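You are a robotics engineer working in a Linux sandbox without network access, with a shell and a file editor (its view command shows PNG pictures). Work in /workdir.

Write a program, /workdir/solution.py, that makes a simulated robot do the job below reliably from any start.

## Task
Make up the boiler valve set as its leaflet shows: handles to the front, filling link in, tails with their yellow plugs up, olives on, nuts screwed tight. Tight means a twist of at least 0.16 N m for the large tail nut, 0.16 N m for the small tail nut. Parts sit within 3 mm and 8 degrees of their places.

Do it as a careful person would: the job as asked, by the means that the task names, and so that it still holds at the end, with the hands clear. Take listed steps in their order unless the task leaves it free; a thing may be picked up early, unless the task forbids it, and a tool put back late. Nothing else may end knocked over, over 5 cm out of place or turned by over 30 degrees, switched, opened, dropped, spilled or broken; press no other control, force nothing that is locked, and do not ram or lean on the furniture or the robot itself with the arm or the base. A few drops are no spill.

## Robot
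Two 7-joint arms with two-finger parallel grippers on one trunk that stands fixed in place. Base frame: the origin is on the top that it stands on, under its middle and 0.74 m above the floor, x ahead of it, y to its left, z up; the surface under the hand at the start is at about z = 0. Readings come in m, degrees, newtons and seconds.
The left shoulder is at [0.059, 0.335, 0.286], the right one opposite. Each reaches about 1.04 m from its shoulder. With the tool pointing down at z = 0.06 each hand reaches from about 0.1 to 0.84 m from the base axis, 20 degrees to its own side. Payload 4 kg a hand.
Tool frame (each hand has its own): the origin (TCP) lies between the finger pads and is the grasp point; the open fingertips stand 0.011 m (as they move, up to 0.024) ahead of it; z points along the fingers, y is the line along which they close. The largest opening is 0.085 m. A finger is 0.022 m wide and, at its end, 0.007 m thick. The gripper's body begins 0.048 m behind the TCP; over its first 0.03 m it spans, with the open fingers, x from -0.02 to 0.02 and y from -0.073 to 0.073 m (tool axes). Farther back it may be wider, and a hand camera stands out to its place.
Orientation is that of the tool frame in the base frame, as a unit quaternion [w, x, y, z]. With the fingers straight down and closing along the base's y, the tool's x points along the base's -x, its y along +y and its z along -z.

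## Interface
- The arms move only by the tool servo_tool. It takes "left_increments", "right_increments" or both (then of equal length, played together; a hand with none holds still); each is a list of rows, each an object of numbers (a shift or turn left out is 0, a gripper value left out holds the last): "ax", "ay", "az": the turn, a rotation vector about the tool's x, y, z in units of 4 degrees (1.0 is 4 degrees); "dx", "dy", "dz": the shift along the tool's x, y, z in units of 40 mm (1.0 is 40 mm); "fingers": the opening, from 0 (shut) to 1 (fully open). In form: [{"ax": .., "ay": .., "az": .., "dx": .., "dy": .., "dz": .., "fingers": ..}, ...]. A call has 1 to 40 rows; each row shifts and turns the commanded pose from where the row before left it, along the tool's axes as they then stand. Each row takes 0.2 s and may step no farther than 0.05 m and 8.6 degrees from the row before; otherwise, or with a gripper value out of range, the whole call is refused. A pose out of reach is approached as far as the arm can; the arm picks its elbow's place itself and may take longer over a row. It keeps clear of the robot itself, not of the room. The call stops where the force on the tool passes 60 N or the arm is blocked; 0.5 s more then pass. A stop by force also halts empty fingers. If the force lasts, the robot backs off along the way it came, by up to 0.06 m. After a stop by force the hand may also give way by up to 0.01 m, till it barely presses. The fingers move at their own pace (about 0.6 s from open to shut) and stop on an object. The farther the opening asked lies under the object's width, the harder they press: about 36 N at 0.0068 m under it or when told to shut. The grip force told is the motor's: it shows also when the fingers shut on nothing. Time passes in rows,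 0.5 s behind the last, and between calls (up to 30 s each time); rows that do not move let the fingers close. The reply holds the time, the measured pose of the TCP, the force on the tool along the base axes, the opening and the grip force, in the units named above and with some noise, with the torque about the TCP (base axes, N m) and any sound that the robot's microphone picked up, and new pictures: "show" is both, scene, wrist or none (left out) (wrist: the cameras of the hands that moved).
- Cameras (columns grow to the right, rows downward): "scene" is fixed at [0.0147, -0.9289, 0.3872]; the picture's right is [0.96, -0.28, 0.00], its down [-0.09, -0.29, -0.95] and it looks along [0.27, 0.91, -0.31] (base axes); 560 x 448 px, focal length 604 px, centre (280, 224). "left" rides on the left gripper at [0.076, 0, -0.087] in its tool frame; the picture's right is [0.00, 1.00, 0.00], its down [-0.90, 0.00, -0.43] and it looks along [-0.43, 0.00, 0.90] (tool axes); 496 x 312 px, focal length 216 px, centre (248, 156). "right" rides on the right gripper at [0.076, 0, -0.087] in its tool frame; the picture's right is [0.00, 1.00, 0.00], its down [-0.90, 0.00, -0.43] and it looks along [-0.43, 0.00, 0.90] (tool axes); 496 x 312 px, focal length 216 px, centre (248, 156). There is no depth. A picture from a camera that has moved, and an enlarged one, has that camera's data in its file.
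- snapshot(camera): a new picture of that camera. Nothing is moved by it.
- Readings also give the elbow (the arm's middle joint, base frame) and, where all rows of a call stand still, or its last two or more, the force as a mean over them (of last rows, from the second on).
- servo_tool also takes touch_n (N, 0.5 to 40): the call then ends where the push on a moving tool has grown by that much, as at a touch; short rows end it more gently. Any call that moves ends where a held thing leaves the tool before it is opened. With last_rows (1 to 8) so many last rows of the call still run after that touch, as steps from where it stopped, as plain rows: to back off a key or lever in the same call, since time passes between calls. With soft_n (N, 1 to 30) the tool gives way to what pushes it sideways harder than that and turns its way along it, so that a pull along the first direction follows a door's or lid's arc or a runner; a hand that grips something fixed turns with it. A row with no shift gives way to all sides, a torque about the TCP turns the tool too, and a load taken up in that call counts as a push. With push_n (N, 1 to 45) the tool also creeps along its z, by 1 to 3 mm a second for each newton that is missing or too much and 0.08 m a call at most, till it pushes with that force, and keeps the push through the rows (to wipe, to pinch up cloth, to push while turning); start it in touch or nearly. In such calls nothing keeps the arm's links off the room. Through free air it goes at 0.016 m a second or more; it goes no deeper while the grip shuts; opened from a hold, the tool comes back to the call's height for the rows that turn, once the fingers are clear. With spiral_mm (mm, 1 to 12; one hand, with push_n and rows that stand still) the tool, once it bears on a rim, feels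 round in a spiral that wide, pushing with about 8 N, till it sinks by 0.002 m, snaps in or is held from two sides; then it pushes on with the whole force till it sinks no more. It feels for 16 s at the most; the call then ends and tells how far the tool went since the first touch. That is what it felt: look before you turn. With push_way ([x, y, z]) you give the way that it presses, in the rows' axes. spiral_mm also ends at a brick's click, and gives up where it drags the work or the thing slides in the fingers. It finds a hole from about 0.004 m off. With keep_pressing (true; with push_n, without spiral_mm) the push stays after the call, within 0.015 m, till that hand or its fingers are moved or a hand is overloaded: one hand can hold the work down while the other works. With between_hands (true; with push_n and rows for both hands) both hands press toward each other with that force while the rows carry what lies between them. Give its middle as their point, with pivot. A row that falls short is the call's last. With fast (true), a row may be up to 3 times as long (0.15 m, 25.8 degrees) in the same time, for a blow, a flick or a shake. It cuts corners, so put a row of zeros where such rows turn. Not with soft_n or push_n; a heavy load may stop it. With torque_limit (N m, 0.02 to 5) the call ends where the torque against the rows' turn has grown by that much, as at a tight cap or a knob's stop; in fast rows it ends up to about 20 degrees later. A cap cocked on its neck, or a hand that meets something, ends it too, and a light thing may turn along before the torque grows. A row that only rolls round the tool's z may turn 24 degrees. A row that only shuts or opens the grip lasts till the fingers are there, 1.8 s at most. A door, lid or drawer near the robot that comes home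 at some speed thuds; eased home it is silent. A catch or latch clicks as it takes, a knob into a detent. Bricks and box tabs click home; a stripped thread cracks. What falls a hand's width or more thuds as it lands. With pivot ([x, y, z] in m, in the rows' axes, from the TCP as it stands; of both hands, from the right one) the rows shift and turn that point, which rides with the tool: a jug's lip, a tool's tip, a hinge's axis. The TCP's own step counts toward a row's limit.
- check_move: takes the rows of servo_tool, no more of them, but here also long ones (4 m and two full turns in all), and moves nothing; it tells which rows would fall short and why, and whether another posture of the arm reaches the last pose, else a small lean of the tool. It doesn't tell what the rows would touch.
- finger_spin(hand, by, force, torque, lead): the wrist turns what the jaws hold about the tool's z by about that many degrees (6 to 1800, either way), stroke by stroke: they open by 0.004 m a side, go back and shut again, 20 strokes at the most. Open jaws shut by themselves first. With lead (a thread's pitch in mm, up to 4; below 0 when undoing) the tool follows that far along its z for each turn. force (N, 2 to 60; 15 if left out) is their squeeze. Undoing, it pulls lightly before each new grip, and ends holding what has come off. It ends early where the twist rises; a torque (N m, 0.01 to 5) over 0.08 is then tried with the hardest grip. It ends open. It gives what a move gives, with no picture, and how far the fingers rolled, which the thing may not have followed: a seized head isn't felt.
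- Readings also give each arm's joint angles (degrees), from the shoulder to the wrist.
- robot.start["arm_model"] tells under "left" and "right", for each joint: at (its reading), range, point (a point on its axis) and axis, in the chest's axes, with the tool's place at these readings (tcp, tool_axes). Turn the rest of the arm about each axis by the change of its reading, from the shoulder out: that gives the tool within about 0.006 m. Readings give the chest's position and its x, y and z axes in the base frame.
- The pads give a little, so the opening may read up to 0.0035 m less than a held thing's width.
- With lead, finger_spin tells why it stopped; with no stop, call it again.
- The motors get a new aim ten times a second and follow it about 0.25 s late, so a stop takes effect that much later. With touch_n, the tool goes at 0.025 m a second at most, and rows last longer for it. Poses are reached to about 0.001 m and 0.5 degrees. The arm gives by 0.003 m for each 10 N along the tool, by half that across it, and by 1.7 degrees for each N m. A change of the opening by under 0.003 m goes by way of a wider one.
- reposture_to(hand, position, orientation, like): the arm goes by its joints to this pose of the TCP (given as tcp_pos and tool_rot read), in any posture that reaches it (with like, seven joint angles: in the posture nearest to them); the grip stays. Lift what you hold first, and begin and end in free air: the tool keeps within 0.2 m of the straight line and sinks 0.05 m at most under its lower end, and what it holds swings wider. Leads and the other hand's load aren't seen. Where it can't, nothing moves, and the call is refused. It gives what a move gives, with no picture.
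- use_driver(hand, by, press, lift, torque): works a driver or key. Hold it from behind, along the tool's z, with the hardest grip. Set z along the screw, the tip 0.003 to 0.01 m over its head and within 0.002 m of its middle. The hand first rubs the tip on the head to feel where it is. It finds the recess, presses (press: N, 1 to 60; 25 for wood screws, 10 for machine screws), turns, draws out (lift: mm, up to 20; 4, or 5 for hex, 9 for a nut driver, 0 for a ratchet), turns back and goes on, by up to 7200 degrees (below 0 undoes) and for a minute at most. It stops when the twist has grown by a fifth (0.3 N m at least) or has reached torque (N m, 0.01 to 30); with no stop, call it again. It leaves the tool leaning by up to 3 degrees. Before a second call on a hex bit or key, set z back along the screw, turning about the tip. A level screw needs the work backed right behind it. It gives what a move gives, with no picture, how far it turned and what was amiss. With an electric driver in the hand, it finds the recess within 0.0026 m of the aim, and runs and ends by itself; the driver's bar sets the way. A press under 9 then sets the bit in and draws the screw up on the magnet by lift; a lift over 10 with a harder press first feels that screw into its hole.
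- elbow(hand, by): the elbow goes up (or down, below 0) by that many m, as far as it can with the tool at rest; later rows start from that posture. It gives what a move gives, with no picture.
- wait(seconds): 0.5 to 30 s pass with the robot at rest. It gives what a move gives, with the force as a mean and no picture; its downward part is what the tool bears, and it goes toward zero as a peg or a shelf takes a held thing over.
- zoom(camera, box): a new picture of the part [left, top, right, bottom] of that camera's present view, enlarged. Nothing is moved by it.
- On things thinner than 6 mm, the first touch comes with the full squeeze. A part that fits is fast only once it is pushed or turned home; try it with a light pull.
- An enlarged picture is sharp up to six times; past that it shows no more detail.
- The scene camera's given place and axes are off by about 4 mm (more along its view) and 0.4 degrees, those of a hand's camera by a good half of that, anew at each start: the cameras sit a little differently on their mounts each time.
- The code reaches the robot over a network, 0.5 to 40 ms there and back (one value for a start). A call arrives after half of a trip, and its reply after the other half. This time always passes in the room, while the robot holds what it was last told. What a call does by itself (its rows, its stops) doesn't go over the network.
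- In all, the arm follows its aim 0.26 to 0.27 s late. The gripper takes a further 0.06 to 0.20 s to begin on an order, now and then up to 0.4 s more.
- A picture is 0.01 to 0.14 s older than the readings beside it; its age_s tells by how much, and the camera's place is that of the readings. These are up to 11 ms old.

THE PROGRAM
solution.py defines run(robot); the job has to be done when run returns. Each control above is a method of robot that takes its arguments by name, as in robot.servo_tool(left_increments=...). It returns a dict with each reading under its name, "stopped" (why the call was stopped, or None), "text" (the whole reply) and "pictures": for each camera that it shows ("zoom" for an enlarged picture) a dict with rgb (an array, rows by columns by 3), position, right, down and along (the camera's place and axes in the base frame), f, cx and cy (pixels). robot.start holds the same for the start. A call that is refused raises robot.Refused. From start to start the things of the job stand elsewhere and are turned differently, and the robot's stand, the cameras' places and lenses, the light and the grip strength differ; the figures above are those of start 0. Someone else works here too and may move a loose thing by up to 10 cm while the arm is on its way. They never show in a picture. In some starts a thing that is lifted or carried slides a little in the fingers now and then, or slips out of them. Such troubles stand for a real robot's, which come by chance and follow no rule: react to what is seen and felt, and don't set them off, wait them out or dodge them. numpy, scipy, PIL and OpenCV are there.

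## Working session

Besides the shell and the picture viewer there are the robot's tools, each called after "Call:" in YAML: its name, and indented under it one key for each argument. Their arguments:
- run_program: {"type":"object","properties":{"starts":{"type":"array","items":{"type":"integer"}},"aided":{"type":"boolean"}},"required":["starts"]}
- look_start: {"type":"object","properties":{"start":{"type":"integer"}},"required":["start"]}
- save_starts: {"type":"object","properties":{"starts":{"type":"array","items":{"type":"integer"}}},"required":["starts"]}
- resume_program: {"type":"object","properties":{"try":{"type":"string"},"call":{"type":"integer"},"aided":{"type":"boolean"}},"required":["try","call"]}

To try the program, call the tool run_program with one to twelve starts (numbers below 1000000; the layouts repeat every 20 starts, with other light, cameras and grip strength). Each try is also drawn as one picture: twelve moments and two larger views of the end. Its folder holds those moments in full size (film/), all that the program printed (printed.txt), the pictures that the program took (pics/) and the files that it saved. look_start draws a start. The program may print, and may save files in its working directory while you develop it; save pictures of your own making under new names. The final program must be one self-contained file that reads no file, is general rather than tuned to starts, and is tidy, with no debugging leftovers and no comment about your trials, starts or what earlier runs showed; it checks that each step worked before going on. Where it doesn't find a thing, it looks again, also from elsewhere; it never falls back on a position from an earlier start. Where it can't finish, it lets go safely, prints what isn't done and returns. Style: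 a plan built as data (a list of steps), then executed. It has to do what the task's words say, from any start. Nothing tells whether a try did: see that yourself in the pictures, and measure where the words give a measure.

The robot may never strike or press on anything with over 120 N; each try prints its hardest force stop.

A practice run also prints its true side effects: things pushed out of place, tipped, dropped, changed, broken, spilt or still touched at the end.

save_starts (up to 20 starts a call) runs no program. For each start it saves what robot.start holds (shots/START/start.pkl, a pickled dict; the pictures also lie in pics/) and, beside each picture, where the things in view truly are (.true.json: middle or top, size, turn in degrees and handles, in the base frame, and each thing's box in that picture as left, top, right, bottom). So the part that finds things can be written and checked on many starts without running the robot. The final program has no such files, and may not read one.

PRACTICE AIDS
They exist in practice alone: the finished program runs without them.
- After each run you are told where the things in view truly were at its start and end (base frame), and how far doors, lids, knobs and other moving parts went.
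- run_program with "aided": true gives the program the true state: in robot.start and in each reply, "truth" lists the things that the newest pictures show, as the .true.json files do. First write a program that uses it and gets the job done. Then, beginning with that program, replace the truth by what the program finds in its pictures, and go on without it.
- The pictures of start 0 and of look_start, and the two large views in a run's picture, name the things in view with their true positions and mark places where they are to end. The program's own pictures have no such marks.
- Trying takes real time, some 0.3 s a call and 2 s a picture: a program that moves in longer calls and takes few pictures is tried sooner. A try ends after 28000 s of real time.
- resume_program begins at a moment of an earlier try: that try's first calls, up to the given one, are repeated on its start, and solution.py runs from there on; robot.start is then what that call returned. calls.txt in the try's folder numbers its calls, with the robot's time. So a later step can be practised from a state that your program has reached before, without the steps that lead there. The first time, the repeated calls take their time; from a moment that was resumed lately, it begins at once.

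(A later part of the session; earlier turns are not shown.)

```bash
cd /workdir; ls; cat parts/10_core.py parts/20_view.py
```

```text
__pycache__
ba.py
ba2.py
ba3.py
build.py
cal0.pkl
dbg.sh
dev.py
devrun.py
exp.py
hist.py
lg.sh
main.py
mont.py
parts
pics
rec.py
runs
shots
solution.py
start0
t1.py
t2.py
t3.py
t4.py
tmp
"""Makes up the boiler valve set: valves, filling link, tails, olives and nuts, in the leaflet's order."""
from dataclasses import dataclass, field

import cv2
import numpy as np
from scipy.ndimage import gaussian_filter1d, map_coordinates, maximum_filter
from scipy.optimize import least_squares
from scipy.spatial.transform import Rotation

MM = 0.001
UP = np.array([0.0, 0.0, 1.0])


class Trouble(Exception):
    """A step did not come out as it should."""


# ---------------------------------------------------------------- geometry

def turn(axis, degrees):
    axis = np.asarray(axis, float)
    return Rotation.from_rotvec(axis / np.linalg.norm(axis) * np.radians(degrees)).as_matrix()


def down(yaw, pitch=0.0):
    """Tool axes with the fingers down and the camera towards `yaw` degrees, pitched about the closing axis."""
    return turn(UP, yaw) @ np.diag([1.0, -1.0, -1.0]) @ turn((0, 1, 0), pitch)


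def heading(degrees):
    return np.array([np.cos(np.radians(degrees)), np.sin(np.radians(degrees)), 0.0])


def bearing(vector):
    return float(np.degrees(np.arctan2(vector[1], vector[0])))


def wrap(degrees, period=360.0):
    return (degrees + period / 2) % period - period / 2


def at_height(point, z):
    return np.array([point[0], point[1], z])


def apart(a, b):
    """Distance seen from above."""
    return float(np.hypot(a[0] - b[0], a[1] - b[1]))


def rotvec(axes):
    return np.degrees(Rotation.from_matrix(axes).as_rotvec())


def from_rotvec(degrees):
    return Rotation.from_rotvec(np.radians(degrees)).as_matrix()


def yaw_and_lean(axes):
    """Splits tool axes into the turn about the vertical and the lean (a rotation vector) that follows it."""
    across = np.cross(-UP, axes[:, 2])
    lean = from_rotvec(across * np.degrees(np.arccos(np.clip(-axes[2, 2], -1, 1))) / max(np.linalg.norm(across), 1e-9))
    yaw = bearing((lean.T @ axes)[:, 0])
    return yaw, rotvec(down(yaw).T @ axes)


# ---------------------------------------------------------------- pictures

CAMERA_PLACE = np.array([0.0757, 0.0, -0.0873])
CAMERA_AXES = turn((0, 1, 0), -25.5) @ np.array([[0.0, -1.0, 0.0], [1.0, 0.0, 0.0], [0.0, 0.0, 1.0]])


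class View:
    """A hand camera's picture with its pose; `mount` corrects the camera's seat (shift and turn)."""

    def __init__(self, picture, tcp, width, mount):
        told = np.stack([picture["right"], picture["down"], picture["along"]], axis=1)
        self.tool = Rotation.from_matrix(told).as_matrix() @ CAMERA_AXES.T
        self.tcp, self.width = np.array(tcp), width
        self.rgb = np.asarray(picture["rgb"], np.float32)
        self.f, self.centre = picture["f"], np.array([picture["cx"], picture["cy"]])
        self.seat(mount)

    def seat(self, mount):
        self.eye = self.tcp + self.tool @ (CAMERA_PLACE + mount[:3])
        self.axes = self.tool @ from_rotvec(mount[3:]) @ CAMERA_AXES

    def project(self, points):
        local = (np.asarray(points) - self.eye) @ self.axes
        return self.centre + self.f * local[..., :2] / np.maximum(local[..., 2:], 1e-4)

    def rays(self, pixels):
        flat = (np.asarray(pixels, float) - self.centre) / self.f
        return np.concatenate([flat, np.ones(flat.shape[:-1] + (1,))], axis=-1) @ self.axes.T

    def on_level(self, pixels, z):
        rays = self.rays(pixels)
        return self.eye + rays * (z - self.eye[2]) / rays[..., 2:]

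    def inside(self, pixels, margin=1.0):
        rows, columns = self.rgb.shape[:2]
        return np.all((pixels > margin) & (pixels < np.array([columns, rows]) - margin), axis=-1)

    def sample(self, points, image=None):
        """Colours at the given points in space."""
        pixels = (self.project(points) - 0.5).astype(np.float32)
        grid = pixels.reshape(-1, pixels.shape[-2], 2)
        image = self.rgb if image is None else image
        values = cv2.remap(image, grid[..., 0], grid[..., 1], cv2.INTER_CUBIC, borderMode=cv2.BORDER_REPLICATE)
        return values.reshape(pixels.shape[:-1] + image.shape[2:])


class Plan:
    """A view redrawn as seen from straight above, true to scale at one height."""

    def __init__(self, view, middle, half, step):
        xs, ys = (np.arange(-h, h + step / 2, step) for h in np.broadcast_to(half, 2))
        self.step = step
        self.points = np.asarray(middle) + np.stack(np.meshgrid(xs, ys, [0.0], indexing="ij"), axis=-1)[:, :, 0]
        self.rgb = np.clip(view.sample(self.points), 0, 255)
        self.seen = view.inside(view.project(self.points))
        self.edges = edge_field(self.rgb, 1.0) * self.seen[..., None]

    def follows(self, outline, yaw=0.0):
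        """For each place, how well the outline would follow edges if it stood there."""
        points, ways = (rows @ turn(UP, yaw).T for rows in (outline.points / self.step, outline.ways))
        reach = int(np.abs(points[:, :2]).max()) + 3
        along, across = (np.exp(-(np.arange(-reach, reach + 1) - points[:, [k]]) ** 2) for k in (0, 1))
        twice = 2 * np.arctan2(ways[:, [1]], -ways[:, [0]])
        kernels = ((along * wave(twice)).T @ across / (np.pi * len(points)) for wave in (np.cos, np.sin))
        return sum(cv2.filter2D(self.edges[..., k], -1, kernel.astype(np.float32), borderType=cv2.BORDER_CONSTANT)
                   for k, kernel in enumerate(kernels))

    def peaks(self, score, least, spacing):
        """Local bests of a score map, best first, as (place, score)."""
        best = (score == maximum_filter(score, 2 * int(spacing / self.step) + 1)) & (score > least)
        return sorted(zip(self.points[best], score[best].tolist()), key=lambda found: -found[1])


def edge_field(rgb, blur):
    """Edge direction (as twice its angle), with a strength that levels off so that glints do not rule."""
    smooth = cv2.GaussianBlur(np.sqrt(np.maximum(rgb, 0) + 8), (0, 0), blur)
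    du, dv = (cv2.Scharr(smooth, cv2.CV_32F, *order) * blur / 32 for order in ((1, 0), (0, 1)))
    strength = (du * du + dv * dv).sum(-1)
    twice = np.stack([(du * du - dv * dv).sum(-1), 2 * (du * dv).sum(-1)], axis=-1)
    return (twice / (np.sqrt(strength + 0.01) * (np.sqrt(strength) + 0.5))[..., None]).astype(np.float32)


class Outline:
    """Points on a part's edges with the edges' directions, in the part's own frame."""

    def __init__(self, points, ways):
        self.points, self.ways = np.asarray(points, float), np.asarray(ways, float)

    def only(self, keep):
        return Outline(self.points[keep], self.ways[keep])

    def moved(self, shift, axes=np.eye(3)):
        return Outline(np.asarray(shift) + self.points @ axes.T, self.ways @ axes.T)


def joined(outlines):
    outlines = list(outlines)
    return Outline(np.vstack([each.points for each in outlines]), np.vstack([each.ways for each in outlines]))


def circle(radius, count=60):
    angles = np.linspace(0, 2 * np.pi, count, endpoint=False)
    cos, sin = np.cos(angles), np.sin(angles)
    return Outline(radius * np.c_[cos, sin, 0 * cos], np.c_[-sin, cos, 0 * cos])


def rings(*radii):
    return joined(circle(radius * MM) for radius in radii)


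def stroke(start, end, count=12):
    start, end = np.asarray(start, float), np.asarray(end, float)
    way = (end - start) / np.linalg.norm(end - start)
    return Outline(np.linspace(start, end, count), np.tile(way, (count, 1)))


def agreement(view, edges, points, ways):
    """How well the picture's edges run along the given ones, point by point."""
    pixels = view.project(points)
    way = view.project(points + ways * 0.2 * MM) - pixels
    twice = 2 * np.arctan2(way[..., 0], -way[..., 1])
    grid = (pixels - 0.5).astype(np.float32).reshape(-1, pixels.shape[-2], 2)
    found = cv2.remap(edges, grid[..., 0], grid[..., 1], cv2.INTER_LINEAR).reshape(pixels.shape)
    return found[..., 0] * np.cos(twice) + found[..., 1] * np.sin(twice)


def match(view, outline, pose_of, spans, finest=0.03):
    """Fits an outline to a view, from coarse to fine.

    pose_of turns rows of parameters, scaled so that 1 moves the outline by about a millimetre, into
    places and axes. The search covers +-spans. Gives the best parameters and their score (0 to 1).
    """
    spans = np.asarray(spans, float)
    best = np.zeros((1, len(spans)))
    pixel = np.linalg.norm(pose_of(best)[0][0] - view.eye) / view.f / MM
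    step = max(0.3, (np.prod(2 * spans) / 6000) ** (1 / len(spans)))
    offsets = [np.arange(-np.ceil(span / step), np.ceil(span / step) + 1) for span in spans]
    blur = None
    while True:
        if blur != (blur := max(1.0, 0.6 * step / pixel)):
            edges = edge_field(view.rgb, blur)
        grid = np.stack(np.meshgrid(*offsets), axis=-1).reshape(-1, len(spans))
        trials = (best[:, None] + grid * step).reshape(-1, len(spans))
        places, axes = pose_of(trials)
        axes = np.swapaxes(axes, -1, -2)
        scores = agreement(view, edges, places[:, None] + outline.points @ axes, outline.ways @ axes
                           + np.zeros((len(trials), 1, 3))).mean(-1)
        order = np.argsort(-scores)
        if step < finest:
            return trials[order[0]], float(scores[order[0]])
        best = trials[order[:1]]
        for trial in trials[order[:300]]:
            if len(best) < (5 if step > 0.2 else 1) and np.abs(best - trial).max(1).min() > 2.5 * step:
                best = np.r_[best, [trial]]
        step, offsets = step / 2, [np.arange(-2, 3)] * len(spans)


def match_level(view, outline, place, reach, yaw=0.0, swing=0.0):
    """Place and yaw of an upright part of known height, searched within `reach` and `swing`, and how sure that is."""
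    scale = np.degrees(MM / np.abs(outline.points[:, :2]).max())

    def pose_of(rows):
        yaws = yaw + scale * rows[:, 2:].sum(1, keepdims=True)
        return place + np.c_[rows[:, :2], np.zeros(len(rows))] * MM, from_rotvec(yaws * UP)

    best, score = match(view, outline, pose_of, [reach / MM] * 2 + [swing / scale] * (swing > 0))
    return place + np.r_[best[:2], 0] * MM, yaw + scale * best[2:].sum(), score


HUES = {"red": (0, 12, 0.28), "blue": (222, 20, 0.3), "yellow": (43, 16, 0.62), "brass": (38, 32, 0.22)}


def coloured(rgb, colour):
    """Which pixels have this colour."""
    middle, spread, least = HUES[colour]
    hue, saturation, value = np.moveaxis(cv2.cvtColor(np.clip(rgb, 0, 255).astype(np.float32), cv2.COLOR_RGB2HSV), -1, 0)
    return (np.abs(wrap(hue - middle)) < spread) & (saturation > least) & (value > 35)
```

```bash
cd /workdir; cat parts/30_arm.py parts/40_jig.py
```

```text
# ---------------------------------------------------------------- arms

FULL_OPENING = 0.085
WRIST_BACK = 0.325
CROSSING = 0.26


def fingertip(width):
    """How far the fingertips stand ahead of the TCP at this opening."""
    return 0.024 - 0.0569 + np.sqrt(0.0572 ** 2 - (width / 2 - 0.0058) ** 2)


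class Arm:
    def __init__(self, robot, side, shared):
        self.robot, self.side, self.shared = robot, side, shared
        self.mount = np.zeros(6)
        model = robot.start["arm_model"][side]
        self.shoulder = np.array(model["point"][1]) + np.array(robot.start["chest position"])
        self.aim = self.pose()

    def reading(self, name):
        return self.shared["reply"][f"{self.side}_{name}"]

    def pose(self):
        w, x, y, z = self.reading("tool_rot")
        return np.array(self.reading("tcp_pos")), Rotation.from_quat([x, y, z, w]).as_matrix()

    @property
    def tcp(self):
        return self.pose()[0]

    @property
    def axes(self):
        return self.pose()[1]

    @property
    def width(self):
        return self.reading("width")

    def call(self, name, **arguments):
        self.shared["reply"] = getattr(self.robot, name)(**arguments)
        return self.shared["reply"]

    def play(self, poses, width=None, rest=0, **options):
        """Runs through the poses, one row each; tells why the arm was stopped, if it was."""
        poses = list(poses)
        poses += [poses[-1] if poses else self.aim] * rest
        for first in range(0, len(poses), 40):
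            rows, (place, axes) = [], self.aim
            for next_place, next_axes in poses[first:first + 40]:
                values = np.r_[axes.T @ (next_place - place) / 0.04, rotvec(axes.T @ next_axes) / 4]
                rows.append(dict(zip(("dx", "dy", "dz", "ax", "ay", "az"), map(float, values))))
                if width is not None:
                    rows[-1]["fingers"] = float(np.clip(width / FULL_OPENING, 0, 1))
                place, axes = next_place, next_axes
            reply = self.call("servo_tool", **{f"{self.side}_increments": rows}, **options)
            self.aim = (place, axes)
            if reply["stopped"] or np.linalg.norm(self.tcp - place) > 6 * MM:
                self.aim = self.pose()
                return reply["stopped"] or "fell short"
        return None

    def outward(self, place):
        return bearing(place - self.shoulder)

    def line(self, place, axes=None, step=0.04, swing=7.5, start=None):
        """Poses along a straight line from the present aim; the hand turns the way round that its wrist allows."""
        start = start or self.aim
        ends = []
        for end_place, end_axes in (start, (place, start[1] if axes is None else axes)):
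            yaw, lean = yaw_and_lean(end_axes)
            ends.append(np.r_[end_place, self.outward(end_place) + wrap(yaw - self.outward(end_place)), lean])
        way = ends[1] - ends[0]
        count = max(1, int(np.ceil(max(np.linalg.norm(way[:3]) / step, np.linalg.norm(way[3:]) / swing))))
        stages = (ends[0] + way * k / count for k in range(1, count + 1))
        return [(stage[:3], down(stage[3]) @ from_rotvec(stage[4:])) for stage in stages]

    @property
    def yaw(self):
        outward = self.outward(self.tcp)
        return outward + wrap(yaw_and_lean(self.axes)[0] - outward)

    def rolling(self, yaw, step=20):
        """Poses that roll the upright hand from its present aim to this yaw."""
        start = self.yaw + wrap(yaw_and_lean(self.aim[1])[0] - self.yaw)
        stages = np.linspace(start, yaw, 1 + max(1, int(np.ceil(abs(yaw - start) / step))))
        return [(self.aim[0], down(stage)) for stage in stages[1:]]

    def travel(self, place, axes, height, width=None):
        """Goes up to the height, across, and down to the place."""
        poses = [self.aim]
        if self.aim[0][2] < height - 2 * MM:
            poses += self.line(at_height(self.aim[0], height), step=0.03)
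        poses += self.line(at_height(place, max(height, place[2])), axes, start=poses[-1])
        poses += self.line(place, step=0.025, start=poses[-1])
        return self.play(poses[1:], width)

    def cross(self, place, axes, width):
        """Takes the empty hand high over to the place by the joints, which also brings the elbow back on top."""
        way = 1 if self.side == "right" else -1
        if apart(self.aim[0], place) > 0.15 or abs(self.reading("joint angles")[2]) > 40:
            self.move(at_height(self.aim[0], max(self.aim[0][2], CROSSING)), step=0.03)
            outward, yaw = self.outward(place), yaw_and_lean(axes)[0]
            x, y, z, w = Rotation.from_matrix(axes).as_quat().tolist()
            self.call("reposture_to", hand=self.side, position=at_height(place, max(place[2], CROSSING)).tolist(),
                      orientation=[w, x, y, z], like=[way * outward, 10, 0, 110, 0, 60, way * wrap(yaw - outward)])
            self.aim = self.pose()
        return self.travel(place, axes, min(CROSSING, max(self.aim[0][2], place[2])), width)

    def reach_pitch(self, point, yaw):
        """The least pitch with which the wrist is neither too near the shoulder nor too far; None if there is none."""
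        for pitch in sorted(range(-44, 45, 2), key=abs):
            if 0.268 < np.linalg.norm(point - down(yaw, pitch)[:, 2] * WRIST_BACK - self.shoulder) < 0.68:
                return pitch
        return None

    def move(self, place, axes=None, width=None, step=0.04, rest=0, **options):
        return self.play(self.line(np.asarray(place, float), axes, step), width, rest, **options)

    def fingers(self, width):
        self.play([self.aim], width)
        return self.width

    def picture(self):
        self.play([], rest=1, show="wrist")
        return View(self.shared["reply"]["pictures"][self.side], self.tcp, self.width, self.mount)

    def close_up(self, point, radius):
        """An enlarged picture of a ball of this radius about the point."""
        self.play([], rest=1)
        lens = self.robot.start["pictures"][self.side]
        rows, columns = lens["rgb"].shape[:2]
        place, axes = self.pose()
        local = (axes.T @ (point - place) - CAMERA_PLACE - self.mount[:3]) @ CAMERA_AXES
        pixel = np.array([lens["cx"], lens["cy"]]) + lens["f"] * local[:2] / local[2]
        high = np.clip(lens["f"] * radius * np.linalg.norm(local) / local[2] ** 2, rows / 12, rows / 2)
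        half = np.array([high * columns / rows, high])
        pixel = np.clip(pixel, half, np.array([columns, rows]) - half)
        box = [int(round(v)) for v in np.r_[pixel - half, pixel + half]]
        reply = self.robot.zoom(camera=self.side, box=box)
        return View(reply["pictures"]["zoom"], place, self.width, self.mount)

    def settle(self, place, axes, within=0.3 * MM, tries=6):
        """Goes to the pose and trims the aim until the hand really stands there, as seen from above."""
        self.move(place, axes, rest=1)
        for _ in range(tries):
            tcp, held = self.pose()
            lean = rotvec(axes @ held.T)
            if apart(place, tcp) < within and np.linalg.norm(lean) < 0.35:
                break
            self.play([(self.aim[0] + 0.6 * (place - tcp), from_rotvec(0.6 * lean) @ self.aim[1])])


# ---------------------------------------------------------------- the jig

JIG_TOP = 0.050
HOLE_PITCH = 0.066
HOLE_RADII = (0.0146, 0.0126, 0.0126, 0.0146)


@dataclass
class Jig:
    """`yaw` points from the jig's front to its back; its holes count from the left."""
    middle: np.ndarray
    yaw: float

    def hole(self, number):
        return self.middle + heading(self.yaw + 90) * (1.5 - number) * HOLE_PITCH


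def spot_jig(view, tops):
    """The jig by the row of round tops that its four places show (height and outline of each), or None."""
    maps = []
    for height, outline in tops:
        plan = Plan(view, at_height(view.eye, height), (0.25, 0.3), MM)
        maps.append(np.sqrt(np.maximum(plan.follows(outline), 0)))
    best, found = 0.0, None
    for yaw in np.arange(-45, 45, 0.5):
        total = 0
        for number, scores in enumerate(maps):
            dx, dy = Jig(np.zeros(3), yaw).hole(number)[:2] / plan.step
            total = total + cv2.warpAffine(scores, np.array([[1, 0, -dy], [0, 1, -dx]]), scores.shape[::-1])
        if total.max() > best:
            best, found = total.max(), Jig(at_height(plan.points.reshape(-1, 3)[total.argmax()], JIG_TOP), yaw)
    return found if best > 2.2 else None


def hole_middle(view, place, radius):
    """The pixel at the middle of one of the jig's holes, from its dark-to-light rim; None if it is hidden."""
    spokes = circle(1.0, count=72).points
    grey, pixel = view.rgb.mean(-1), np.linalg.norm(place - view.eye) / view.f
    fit = np.r_[place[:2], radius]
    for span in (8 * MM, 3 * MM, 2 * MM):
        steps = np.linspace(-span, span, 81)
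        points = at_height(fit, JIG_TOP) + spokes[:, None] * (fit[2] + steps)[:, None]
        rise = gaussian_filter1d(view.sample(points, grey), 0.25 * MM / (steps[1] - steps[0]), axis=1, order=1)
        usable = view.inside(view.project(points)).all(1) & (rise.max(1) > 0.3 * np.median(rise.max(1)))
        if usable.sum() < 60:
            return None
        rim = points[np.arange(len(points)), rise.argmax(1)][usable, :2]
        result = least_squares(lambda v: (np.linalg.norm(rim - v[:2], axis=1) - v[2]) / MM, fit,
                               loss="cauchy", f_scale=0.2, x_scale=MM)
        fit = result.x
    if np.mean(np.abs(result.fun) * MM < 0.55 * pixel) < 0.8 or abs(fit[2] - radius) > 1.5 * pixel:
        return None
    return view.project(at_height(fit, JIG_TOP))


def calibrate(views, jig):
    """Finds the camera's seat on the hand and the jig's place together, from views of the jig from all sides."""
    def jig_of(values):
        return Jig(np.r_[values[6:8], JIG_TOP], values[8])

    def misfit(values):
        for view in views:
            view.seat(values[:6])
        errors = [(view.project(jig_of(values).hole(number)) - pixel) / 0.15 for view, number, pixel in sightings]
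        return np.r_[np.ravel(errors), values[:3] / (3 * MM), values[3:6] / 0.5]

    values = np.r_[np.zeros(6), jig.middle[:2], jig.yaw]
    for _ in range(2):
        sightings = [(view, number, hole_middle(view, jig_of(values).hole(number), radius))
                     for view in views for number, radius in enumerate(HOLE_RADII)]
        sightings = [sighting for sighting in sightings if sighting[2] is not None]
        if len(sightings) < 2 * len(views):
            raise Trouble("the jig's holes cannot be made out")
        result = least_squares(misfit, values, loss="soft_l1", x_scale=[MM] * 3 + [0.3] * 3 + [MM, MM, 0.3])
        values = result.x
        misfit(values)
    return values[:6], jig_of(values)
```

```bash
cd /workdir; cat parts/50_parts.py parts/60_job.py
```

```text
# ---------------------------------------------------------------- the parts

@dataclass(frozen=True)
class Part:
    """Heights and lengths count from the middle of the part's top (of the link: the middle of its body)."""
    name: str
    family: str
    rim: tuple
    rough: tuple
    waiting: float
    fitted: float
    length: float
    width: float
    cover: float
    colour: str = ""
    handle: tuple = ()


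def valve(size, colour):
    rim, width, handle = {"large": ((12.0, 12.95), 0.026, (-0.0237, 0.0203, -0.0265)),
                          "small": ((8.5, 9.5), 0.0232, (-0.0223, 0.019, -0.0287))}[size]
    return Part(f"{size} {colour} valve", "valve", rim, rim, 0.092, 0.1033, 0.087, width, 0.035, colour, handle)


def tail(size):
    rim, rough, width = {"large": ((7.95, 9.2), (9.2, 11.0), 0.0218), "small": ((4.45, 5.7), (5.7, 7.5), 0.0148)}[size]
    return Part(f"{size} tail", "tail", rim, rough, 0.097, 0.181, 0.092, width, 0.036)


def olive(size):
    rim, rough, width = {"large": ((11.2, 11.95), (8.8, 12.2), 0.0245), "small": ((7.7, 8.45), (5.4, 8.7), 0.0176)}[size]
    return Part(f"{size} olive", "olive", rim, rough, 0.032, 0.1103, 0.007, width, 0.008)


def nut(size):
    rim, width = {"large": ((11.55, 14.35), 0.032), "small": ((8.1, 10.4), 0.0237)}[size]
    return Part(f"{size} nut", "nut", rim, rim, 0.0355, 0.1205, 0.0185, width, 0.009)


LINK = Part("filling link", "link", (), (), 0.042, 0.105, 0.036, 0.0194, 0.012)
PORT_RIM, PORT_TOP, PORT_BEHIND = (7.05, 8.4), 0.080, 0.0334
NUT_SHOULDER = 0.0035


def hexagon(across_flats):
    """With corners along x."""
    corners = [heading(60 * k) * across_flats / np.sqrt(3) for k in range(7)]
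    return joined(stroke(0.9 * a + 0.1 * b, 0.1 * a + 0.9 * b) for a, b in zip(corners, corners[1:]))


def link_outline(flat=False):
    """Body, band, pipe and collars from above, with the length along y; `flat` leaves out what depends on the slant."""
    corners = np.array([(9.7, 0, 0), (4.8, 0, 8.4), (-4.8, 0, 8.4), (-9.7, 0, 0)]) * MM
    band = circle(9.8 * MM, 32).moved((0, 0, 0), turn((1, 0, 0), 90))
    collar = circle(7.5 * MM, 32)
    pieces = []
    for way in (heading(90), heading(-90)):
        pieces += [stroke(corner + 5 * MM * way, corner + 15 * MM * way, 8) for corner in corners[::3 if flat else 1]]
        pieces += [stroke(a + 16 * MM * way, b + 16 * MM * way, 5) for a, b in zip(corners, corners[1:])]
        pieces += [stroke((x, 0, 0) + 18 * MM * way, (x, 0, 0) + 30 * MM * way) for x in (-5 * MM, 5 * MM)]
        pieces.append(band.only(band.points[:, 2] > MM).moved(4 * MM * way))
        if not flat:
            pieces.append(collar.only(np.abs(collar.points[:, 0]) > 5.5 * MM).moved(33 * MM * way - 17 * MM * UP))
    return joined(pieces)


def outline_of(part):
    return link_outline() if part.family == "link" else rings(*part.rim)


def candidates(part, views, middle):
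    """Where the part may be waiting, as (place, yaw), likeliest first; two of the views must agree."""
    plans = [Plan(view, at_height(middle, part.waiting), (0.22, 0.3), 0.8 * MM) for view in views]
    outline, yaws = (link_outline(flat=True), range(-90, 90, 6)) if part.family == "link" else (rings(*part.rough), [0])
    scores = np.array([np.sort([plan.follows(outline, yaw) for plan in plans], axis=0)[-2] for yaw in yaws])
    found = []
    for place, _ in plans[0].peaks(scores.max(0), 0.2, 0.008)[:8]:
        row, column = np.round((place - plans[0].points[0, 0])[:2] / plans[0].step).astype(int)
        if not part.colour or any(handle_yaw(view, place, part) is not None for view in views):
            found.append((place, yaws[scores[:, row, column].argmax()]))
    return found


def handle_yaw(view, top, part):
    """The bearing from an upright valve's handle to its axis, or None where no handle of its colour shows."""
    out, half, below = part.handle
    bar = joined(stroke((x, 2 * MM - half, below), (x, half - 2 * MM, below), 18) for x in out + np.array([-2, 0, 2]) * MM)
    yaws = np.arange(-180, 180, 2)
    points = top + bar.points @ np.swapaxes(from_rotvec(yaws[:, None] * UP), 1, 2)
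    share = gaussian_filter1d(coloured(view.sample(points), part.colour).mean(1), 1.5, mode="wrap")
    return float(yaws[share.argmax()]) if share.max() > 0.3 else None


def exact_handle_yaw(view, top, part, yaw):
    out, half, below = part.handle
    sides = joined(stroke((x, 6 * MM * way, 0), (x, 17 * MM * way, 0)) for x in (-4 * MM, 4 * MM) for way in (-1, 1))
    ends = joined(stroke((-2 * MM, y, 0), (2 * MM, y, 0), 5) for y in (-half, half))
    return match_level(view, joined([sides, ends]), top + below * UP + out * heading(yaw), 3 * MM, yaw, 10)[1]


def hex_yaw(view, top, across_flats):
    """The bearing of a corner of the hexagon under this top, or None if the thing is round."""
    outline, edges, yaws = hexagon(across_flats), edge_field(view.rgb, 1.5), np.arange(0, 60, 0.5)
    axes = np.swapaxes(from_rotvec(yaws[:, None] * UP), 1, 2)
    scores = agreement(view, edges, top - NUT_SHOULDER * UP + outline.points @ axes, outline.ways @ axes).mean(1)
    scores = gaussian_filter1d(scores, 3, mode="wrap")
    return float(yaws[scores.argmax()]) if scores.max() > 0.3 and np.ptp(scores) > 0.2 else None


def brass_wall(view, top, radius):
    """Whether the side that faces the camera is brass just under this top, which an empty peg's is not."""
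    ring = circle(radius)
    facing = ring.points[ring.points @ (view.eye - top) > 0.6 * radius * apart(view.eye, top)]
    return coloured(view.sample(top + facing - UP * np.array([1.5, 2.5, 3.5])[:, None, None] * MM), "brass").mean() > 0.6


def recognise(view, part, place, yaw, reach):
    """Place and yaw of the part if it stands upright within reach of this place, else None."""
    if part.family == "link":
        place, yaw, score = match_level(view, link_outline(), place, reach, yaw, 10)
        return (place, yaw) if score > 0.36 else None
    place, _, score = match_level(view, outline_of(part), place, reach)
    if score < 0.45:
        return None
    if part.family == "valve":
        yaw = handle_yaw(view, place, part)
        yaw = None if yaw is None else exact_handle_yaw(view, place, part, yaw)
    elif part.family == "tail":
        yaw = yaw if coloured(view.sample(place + rings(1, 2, 3).points[None]), "yellow").mean() > 0.5 else None
    elif part.family == "nut":
        yaw = hex_yaw(view, place, part.width)
    elif part.family == "olive":
        others = (nut(size) for size in ("large", "small"))
        if not brass_wall(view, place, part.rim[1] * MM) or any(
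                recognise(view, other, view.on_level(view.project(place), other.waiting), 0, 0.005) for other in others):
            yaw = None
    return None if yaw is None else (place, yaw)


# ---------------------------------------------------------------- the job

@dataclass(frozen=True)
class Step:
    part: Part
    station: int


VALVES = (valve("large", "red"), valve("small", "red"), valve("small", "blue"), valve("large", "blue"))
SIZES = ("large", "small", "small", "large")
PLAN = ([Step(part, station) for station, part in enumerate(VALVES)] + [Step(LINK, 2)]
        + [Step(make(size), station) for make in (tail, olive, nut) for station, size in enumerate(SIZES)])

PALM, RUN_DOWN, TIGHT = 0.0481, 1380, 0.25
LOOK_POINT = np.array([0.03, 0.0, 0.062])
LOOKOUTS = ((0.34, 0.24), (0.26, 0.33), (0.34, 0.42))
CALIBRATION_POSES = ((180, 0.13, -0.02), (90, 0.17, -0.01), (0, 0.13, -0.02), (0, 0.2, 0.04), (-80, 0.17, -0.01))


@dataclass
class Hold:
    """A part's top and axes in the tool's frame."""
    place: np.ndarray
    axes: np.ndarray


class Job:
    def __init__(self, robot):
        shared = {"reply": robot.start}
        self.robot = robot
        self.left, self.right = Arm(robot, "left", shared), Arm(robot, "right", shared)
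        self.jig = None
        self.tops = [(JIG_TOP, circle(radius - 0.3 * MM)) for radius in HOLE_RADII]
        self.surveys = {}
        self.taken = []

    def way(self, arm):
        return 1 if arm is self.left else -1

    def park(self, arm):
        place = np.array([0.40, 0.55 * self.way(arm), 0.32])
        if apart(arm.tcp, place) > 0.01:
            arm.cross(place, down(0), FULL_OPENING / 2)

    def take_turn(self, arm):
        self.park(self.left if arm is self.right else self.right)

    def get_ready(self):
        for arm in (self.right, self.left):
            self.take_turn(arm)
            if self.jig is None:
                self.jig = spot_jig(arm.picture(), self.tops)
            views = []
            for k, (yaw, height, offset) in enumerate(CALIBRATION_POSES):
                yaw *= -self.way(arm)
                go = arm.cross if k == 0 else lambda place, axes, width: arm.move(place, axes, width)
                go(at_height(self.jig.middle + heading(yaw) * offset, height), down(yaw), FULL_OPENING)
                views.append(arm.picture())
            arm.mount, self.jig = calibrate(views, self.jig)

    # finding

    def survey(self, arm, way):
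        if way not in self.surveys:
            views = []
            for x, y in LOOKOUTS:
                arm.cross(np.array([x, y * way, 0.29]), down(0, 15), FULL_OPENING)
                views.append(arm.picture())
            self.surveys[way] = views
        return self.surveys[way]

    def look(self, arm, point, axes, radius, width=None):
        """A close-up of the point from just above it, with an empty hand."""
        arm.cross(point - axes @ LOOK_POINT, axes, width)
        return arm.close_up(point, radius)

    def find(self, arm, part):
        way = 1 if part.family in ("valve", "link") else -1
        for place, yaw in candidates(part, self.survey(arm, way), (0.33, 0.33 * way)):
            if any(np.linalg.norm(place - gone) < 0.008 for gone in self.taken) or any(
                    apart(place, self.jig.hole(station)) < 0.05 for station in range(4)):
                continue
            facing = yaw + 90 if part.family == "link" else 0
            axes = down(facing, arm.reach_pitch(place, facing))
            view = self.look(arm, place, axes, 0.045 if part.family in ("valve", "link") else 0.03, part.width + 0.02)
            found = recognise(view, part, place, yaw, 0.008)
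            if found:
                return found
        raise Trouble(f"the {part.name} is not to be seen")

    # picking

    def grasp_yaw(self, arm, part, place, yaw):
        if part.family == "nut":
            return min((yaw + 60 * k for k in range(-3, 3)), key=lambda option: abs(wrap(option - arm.outward(place))))
        return {"valve": yaw, "link": yaw + 90}.get(part.family, 0)

    def pick(self, arm, part, place, yaw):
        facing = self.grasp_yaw(arm, part, place, yaw)
        axes = down(facing, arm.reach_pitch(place, facing))
        grip = place - UP * part.cover / 2 - axes[:, 2] * (fingertip(part.width) - part.cover / 2)
        opening = part.width + (0.012 if part.family in ("nut", "olive") else 0.02)
        above = arm.line(grip + UP * (part.cover + 0.008), axes)
        arm.play(above + arm.line(grip + UP * MM, step=0.008, start=above[-1]), opening)
        arm.settle(grip, axes, 0.6 * MM)
        if abs(arm.fingers(0) - part.width) > 1.5 * MM:
            raise Trouble(f"the fingers did not close on the {part.name}")
        tcp, axes = arm.pose()
        self.taken.append(place)
        hold = Hold(axes.T @ (place - tcp) * (1, 0, 1), axes.T @ turn(UP, facing if part.family != "link" else yaw))
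        self.debug("gripped", arm, part, hold)
        if part.family == "olive":
            start, axes = arm.aim
            twists = [turn(UP, 4 * (-1) ** k) for k in range(1, 9)] + [np.eye(3)]
            arm.play((place + twist @ (start - place) + UP * 0.4 * MM * k, twist @ axes) for k, twist in enumerate(twists, 1))
            self.debug("eased", arm, part, hold)
        stop = arm.move(arm.aim[0] + UP * 0.014, step=0.005, touch_n=6 if part.family == "valve" else 3.5)
        self.debug("raised", arm, part, hold, stop)
        self.check_hold(arm, part)
        return hold

    def check_hold(self, arm, part):
        if abs(arm.width - part.width) > 3.5 * MM:
            raise Trouble(f"the {part.name} slipped out of the fingers")

    def slide(self, arm, part, hold):
        tcp, axes = arm.pose()
        top = tcp + axes @ hold.place
        view = arm.close_up(top - UP * 0.005, 0.045 if part.family == "link" else 0.025)
        best, score = match(view, outline_of(part), lambda rows: (top - (rows + 5) * MM * UP, (axes @ hold.axes)[None]), [9])
        return (best[0] + 5) * MM, score

    # fitting

    def target(self, step):
        """The point to look at for this step, and its outline."""
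        if step.part.family == "link":
            middle = (self.jig.hole(2) + self.jig.hole(3)) / 2 + heading(self.jig.yaw) * PORT_BEHIND
            return at_height(middle, PORT_TOP), joined(rings(*PORT_RIM).moved((0, y, 0)) for y in (-0.033, 0.033))
        height, outline = self.tops[step.station]
        return at_height(self.jig.hole(step.station), height), outline

    def fit(self, arm, step, hold):
        part = step.part
        point, outline = self.target(step)
        yaw = self.jig.yaw + (90 if part.family == "nut" else 0)
        axes = turn(UP, yaw) @ hold.axes.T
        offset = -axes @ hold.place

        def above(point, gap):
            return point + UP * (part.length + gap) + offset

        clear = max(0.115, *(height for height, _ in self.tops)) if part.family != "tail" else 0.115
        aside = -heading(self.jig.yaw if part.family != "nut" else yaw) * 0.04
        lookout = above(at_height(point + aside, clear), 0.012)
        arm.move(at_height(arm.aim[0], lookout[2]), step=0.02)
        self.debug("lifted", arm, part, hold)
        self.check_hold(arm, part)
        arm.move(lookout, axes)
        self.check_hold(arm, part)
        view = arm.close_up(point, 0.05 if part.family == "link" else 0.025)
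        point, seen_yaw, score = match_level(view, outline, point, 0.005, self.jig.yaw, 4 * (part.family == "link"))
        self.debug("target", arm, part, hold, (point * 1000, seen_yaw, score))
        if score < 0.35:
            raise Trouble(f"the place for the {part.name} is not to be seen")
        if part.family == "link":
            axes = turn(UP, seen_yaw) @ hold.axes.T
            offset = -axes @ hold.place
        arm.move(above(at_height(point, clear), 0.012), axes)
        arm.move(above(point, 0.014), step=0.01)
        self.check_hold(arm, part)
        slide = self.slide(arm, part, hold)
        hold.place = hold.place - arm.axes.T @ UP * slide[0]
        offset = -axes @ hold.place
        arm.move(above(point, 0.006), step=0.004)
        arm.settle(above(point, 0.005), axes, 0.4 * MM)
        self.debug("hover", arm, part, hold, slide)
        self.check_hold(arm, part)
        seat = part.fitted + offset[2]
        for _ in range(3):
            arm.move(at_height(arm.aim[0], seat - 0.003), step=0.003, touch_n=7)
            self.debug("down", arm, part, hold, (arm.tcp[2] - seat) * 1000)
            if arm.tcp[2] - seat < (0.006 if part.family == "olive" else 0.002):
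                break
        if arm.tcp[2] - seat > 0.012:
            raise Trouble(f"the {part.name} does not go home")
        arm.fingers(part.width + 0.008)
        if part.family == "nut":
            return self.tighten(arm, part, point, yaw)
        arm.move(at_height(arm.aim[0], max(0.205, part.fitted + 0.03) if part.family != "valve" else 0.15), step=0.02)
        if part.family in ("valve", "tail"):
            self.tops[step.station] = (part.fitted, outline_of(part))

    def tighten(self, arm, part, top, yaw):
        """Screws the nut down stroke by stroke, with the tail standing between the fingers and up to the palm."""
        opening, turned = part.width + 0.006, 0.0
        outward = arm.outward(top)
        for _ in range(12):
            last = turned > RUN_DOWN - 30
            start = self.jig.yaw + 100 if last else outward + 120
            start += wrap(yaw - start, 60)
            high = top - UP * (PALM - 0.028)
            arm.play(arm.line(high, down(yaw), step=0.015), opening)
            arm.play(arm.rolling(start) + arm.line(top - UP * (PALM - 0.005), start=(high, down(start)), step=0.012))
            arm.settle(top - UP * (PALM - 0.002), down(start), 0.6 * MM)
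            arm.move(at_height(arm.aim[0], arm.aim[0][2] + top[2] - PALM - 1.5 * MM * last - arm.tcp[2]))
            arm.fingers(0)
            before = (arm.width, arm.tcp[2], arm.reading("force")[2])
            stop = arm.play(arm.rolling(start - (100 if last else min(240, RUN_DOWN - turned)), 3 if last else 20), rest=1,
                            torque_limit=TIGHT)
            yaw = arm.yaw
            turned += start - yaw
            self.debug("stroke", arm, part, None, (round(turned), before, arm.tcp[2], (stop or "")[:70]))
            arm.fingers(opening)
            if last and stop:
                break
        arm.move(at_height(top, 0.215), step=0.02)

    def debug(self, *what):
        pass

    def do(self, step):
        arm = self.left if step.part.family == "valve" else self.right
        self.take_turn(arm)
        self.fit(arm, step, self.pick(arm, step.part, *self.find(arm, step.part)))


def run(robot):
    job = Job(robot)
    job.get_ready()
    for step in PLAN:
        job.do(step)
    job.park(job.right)
```

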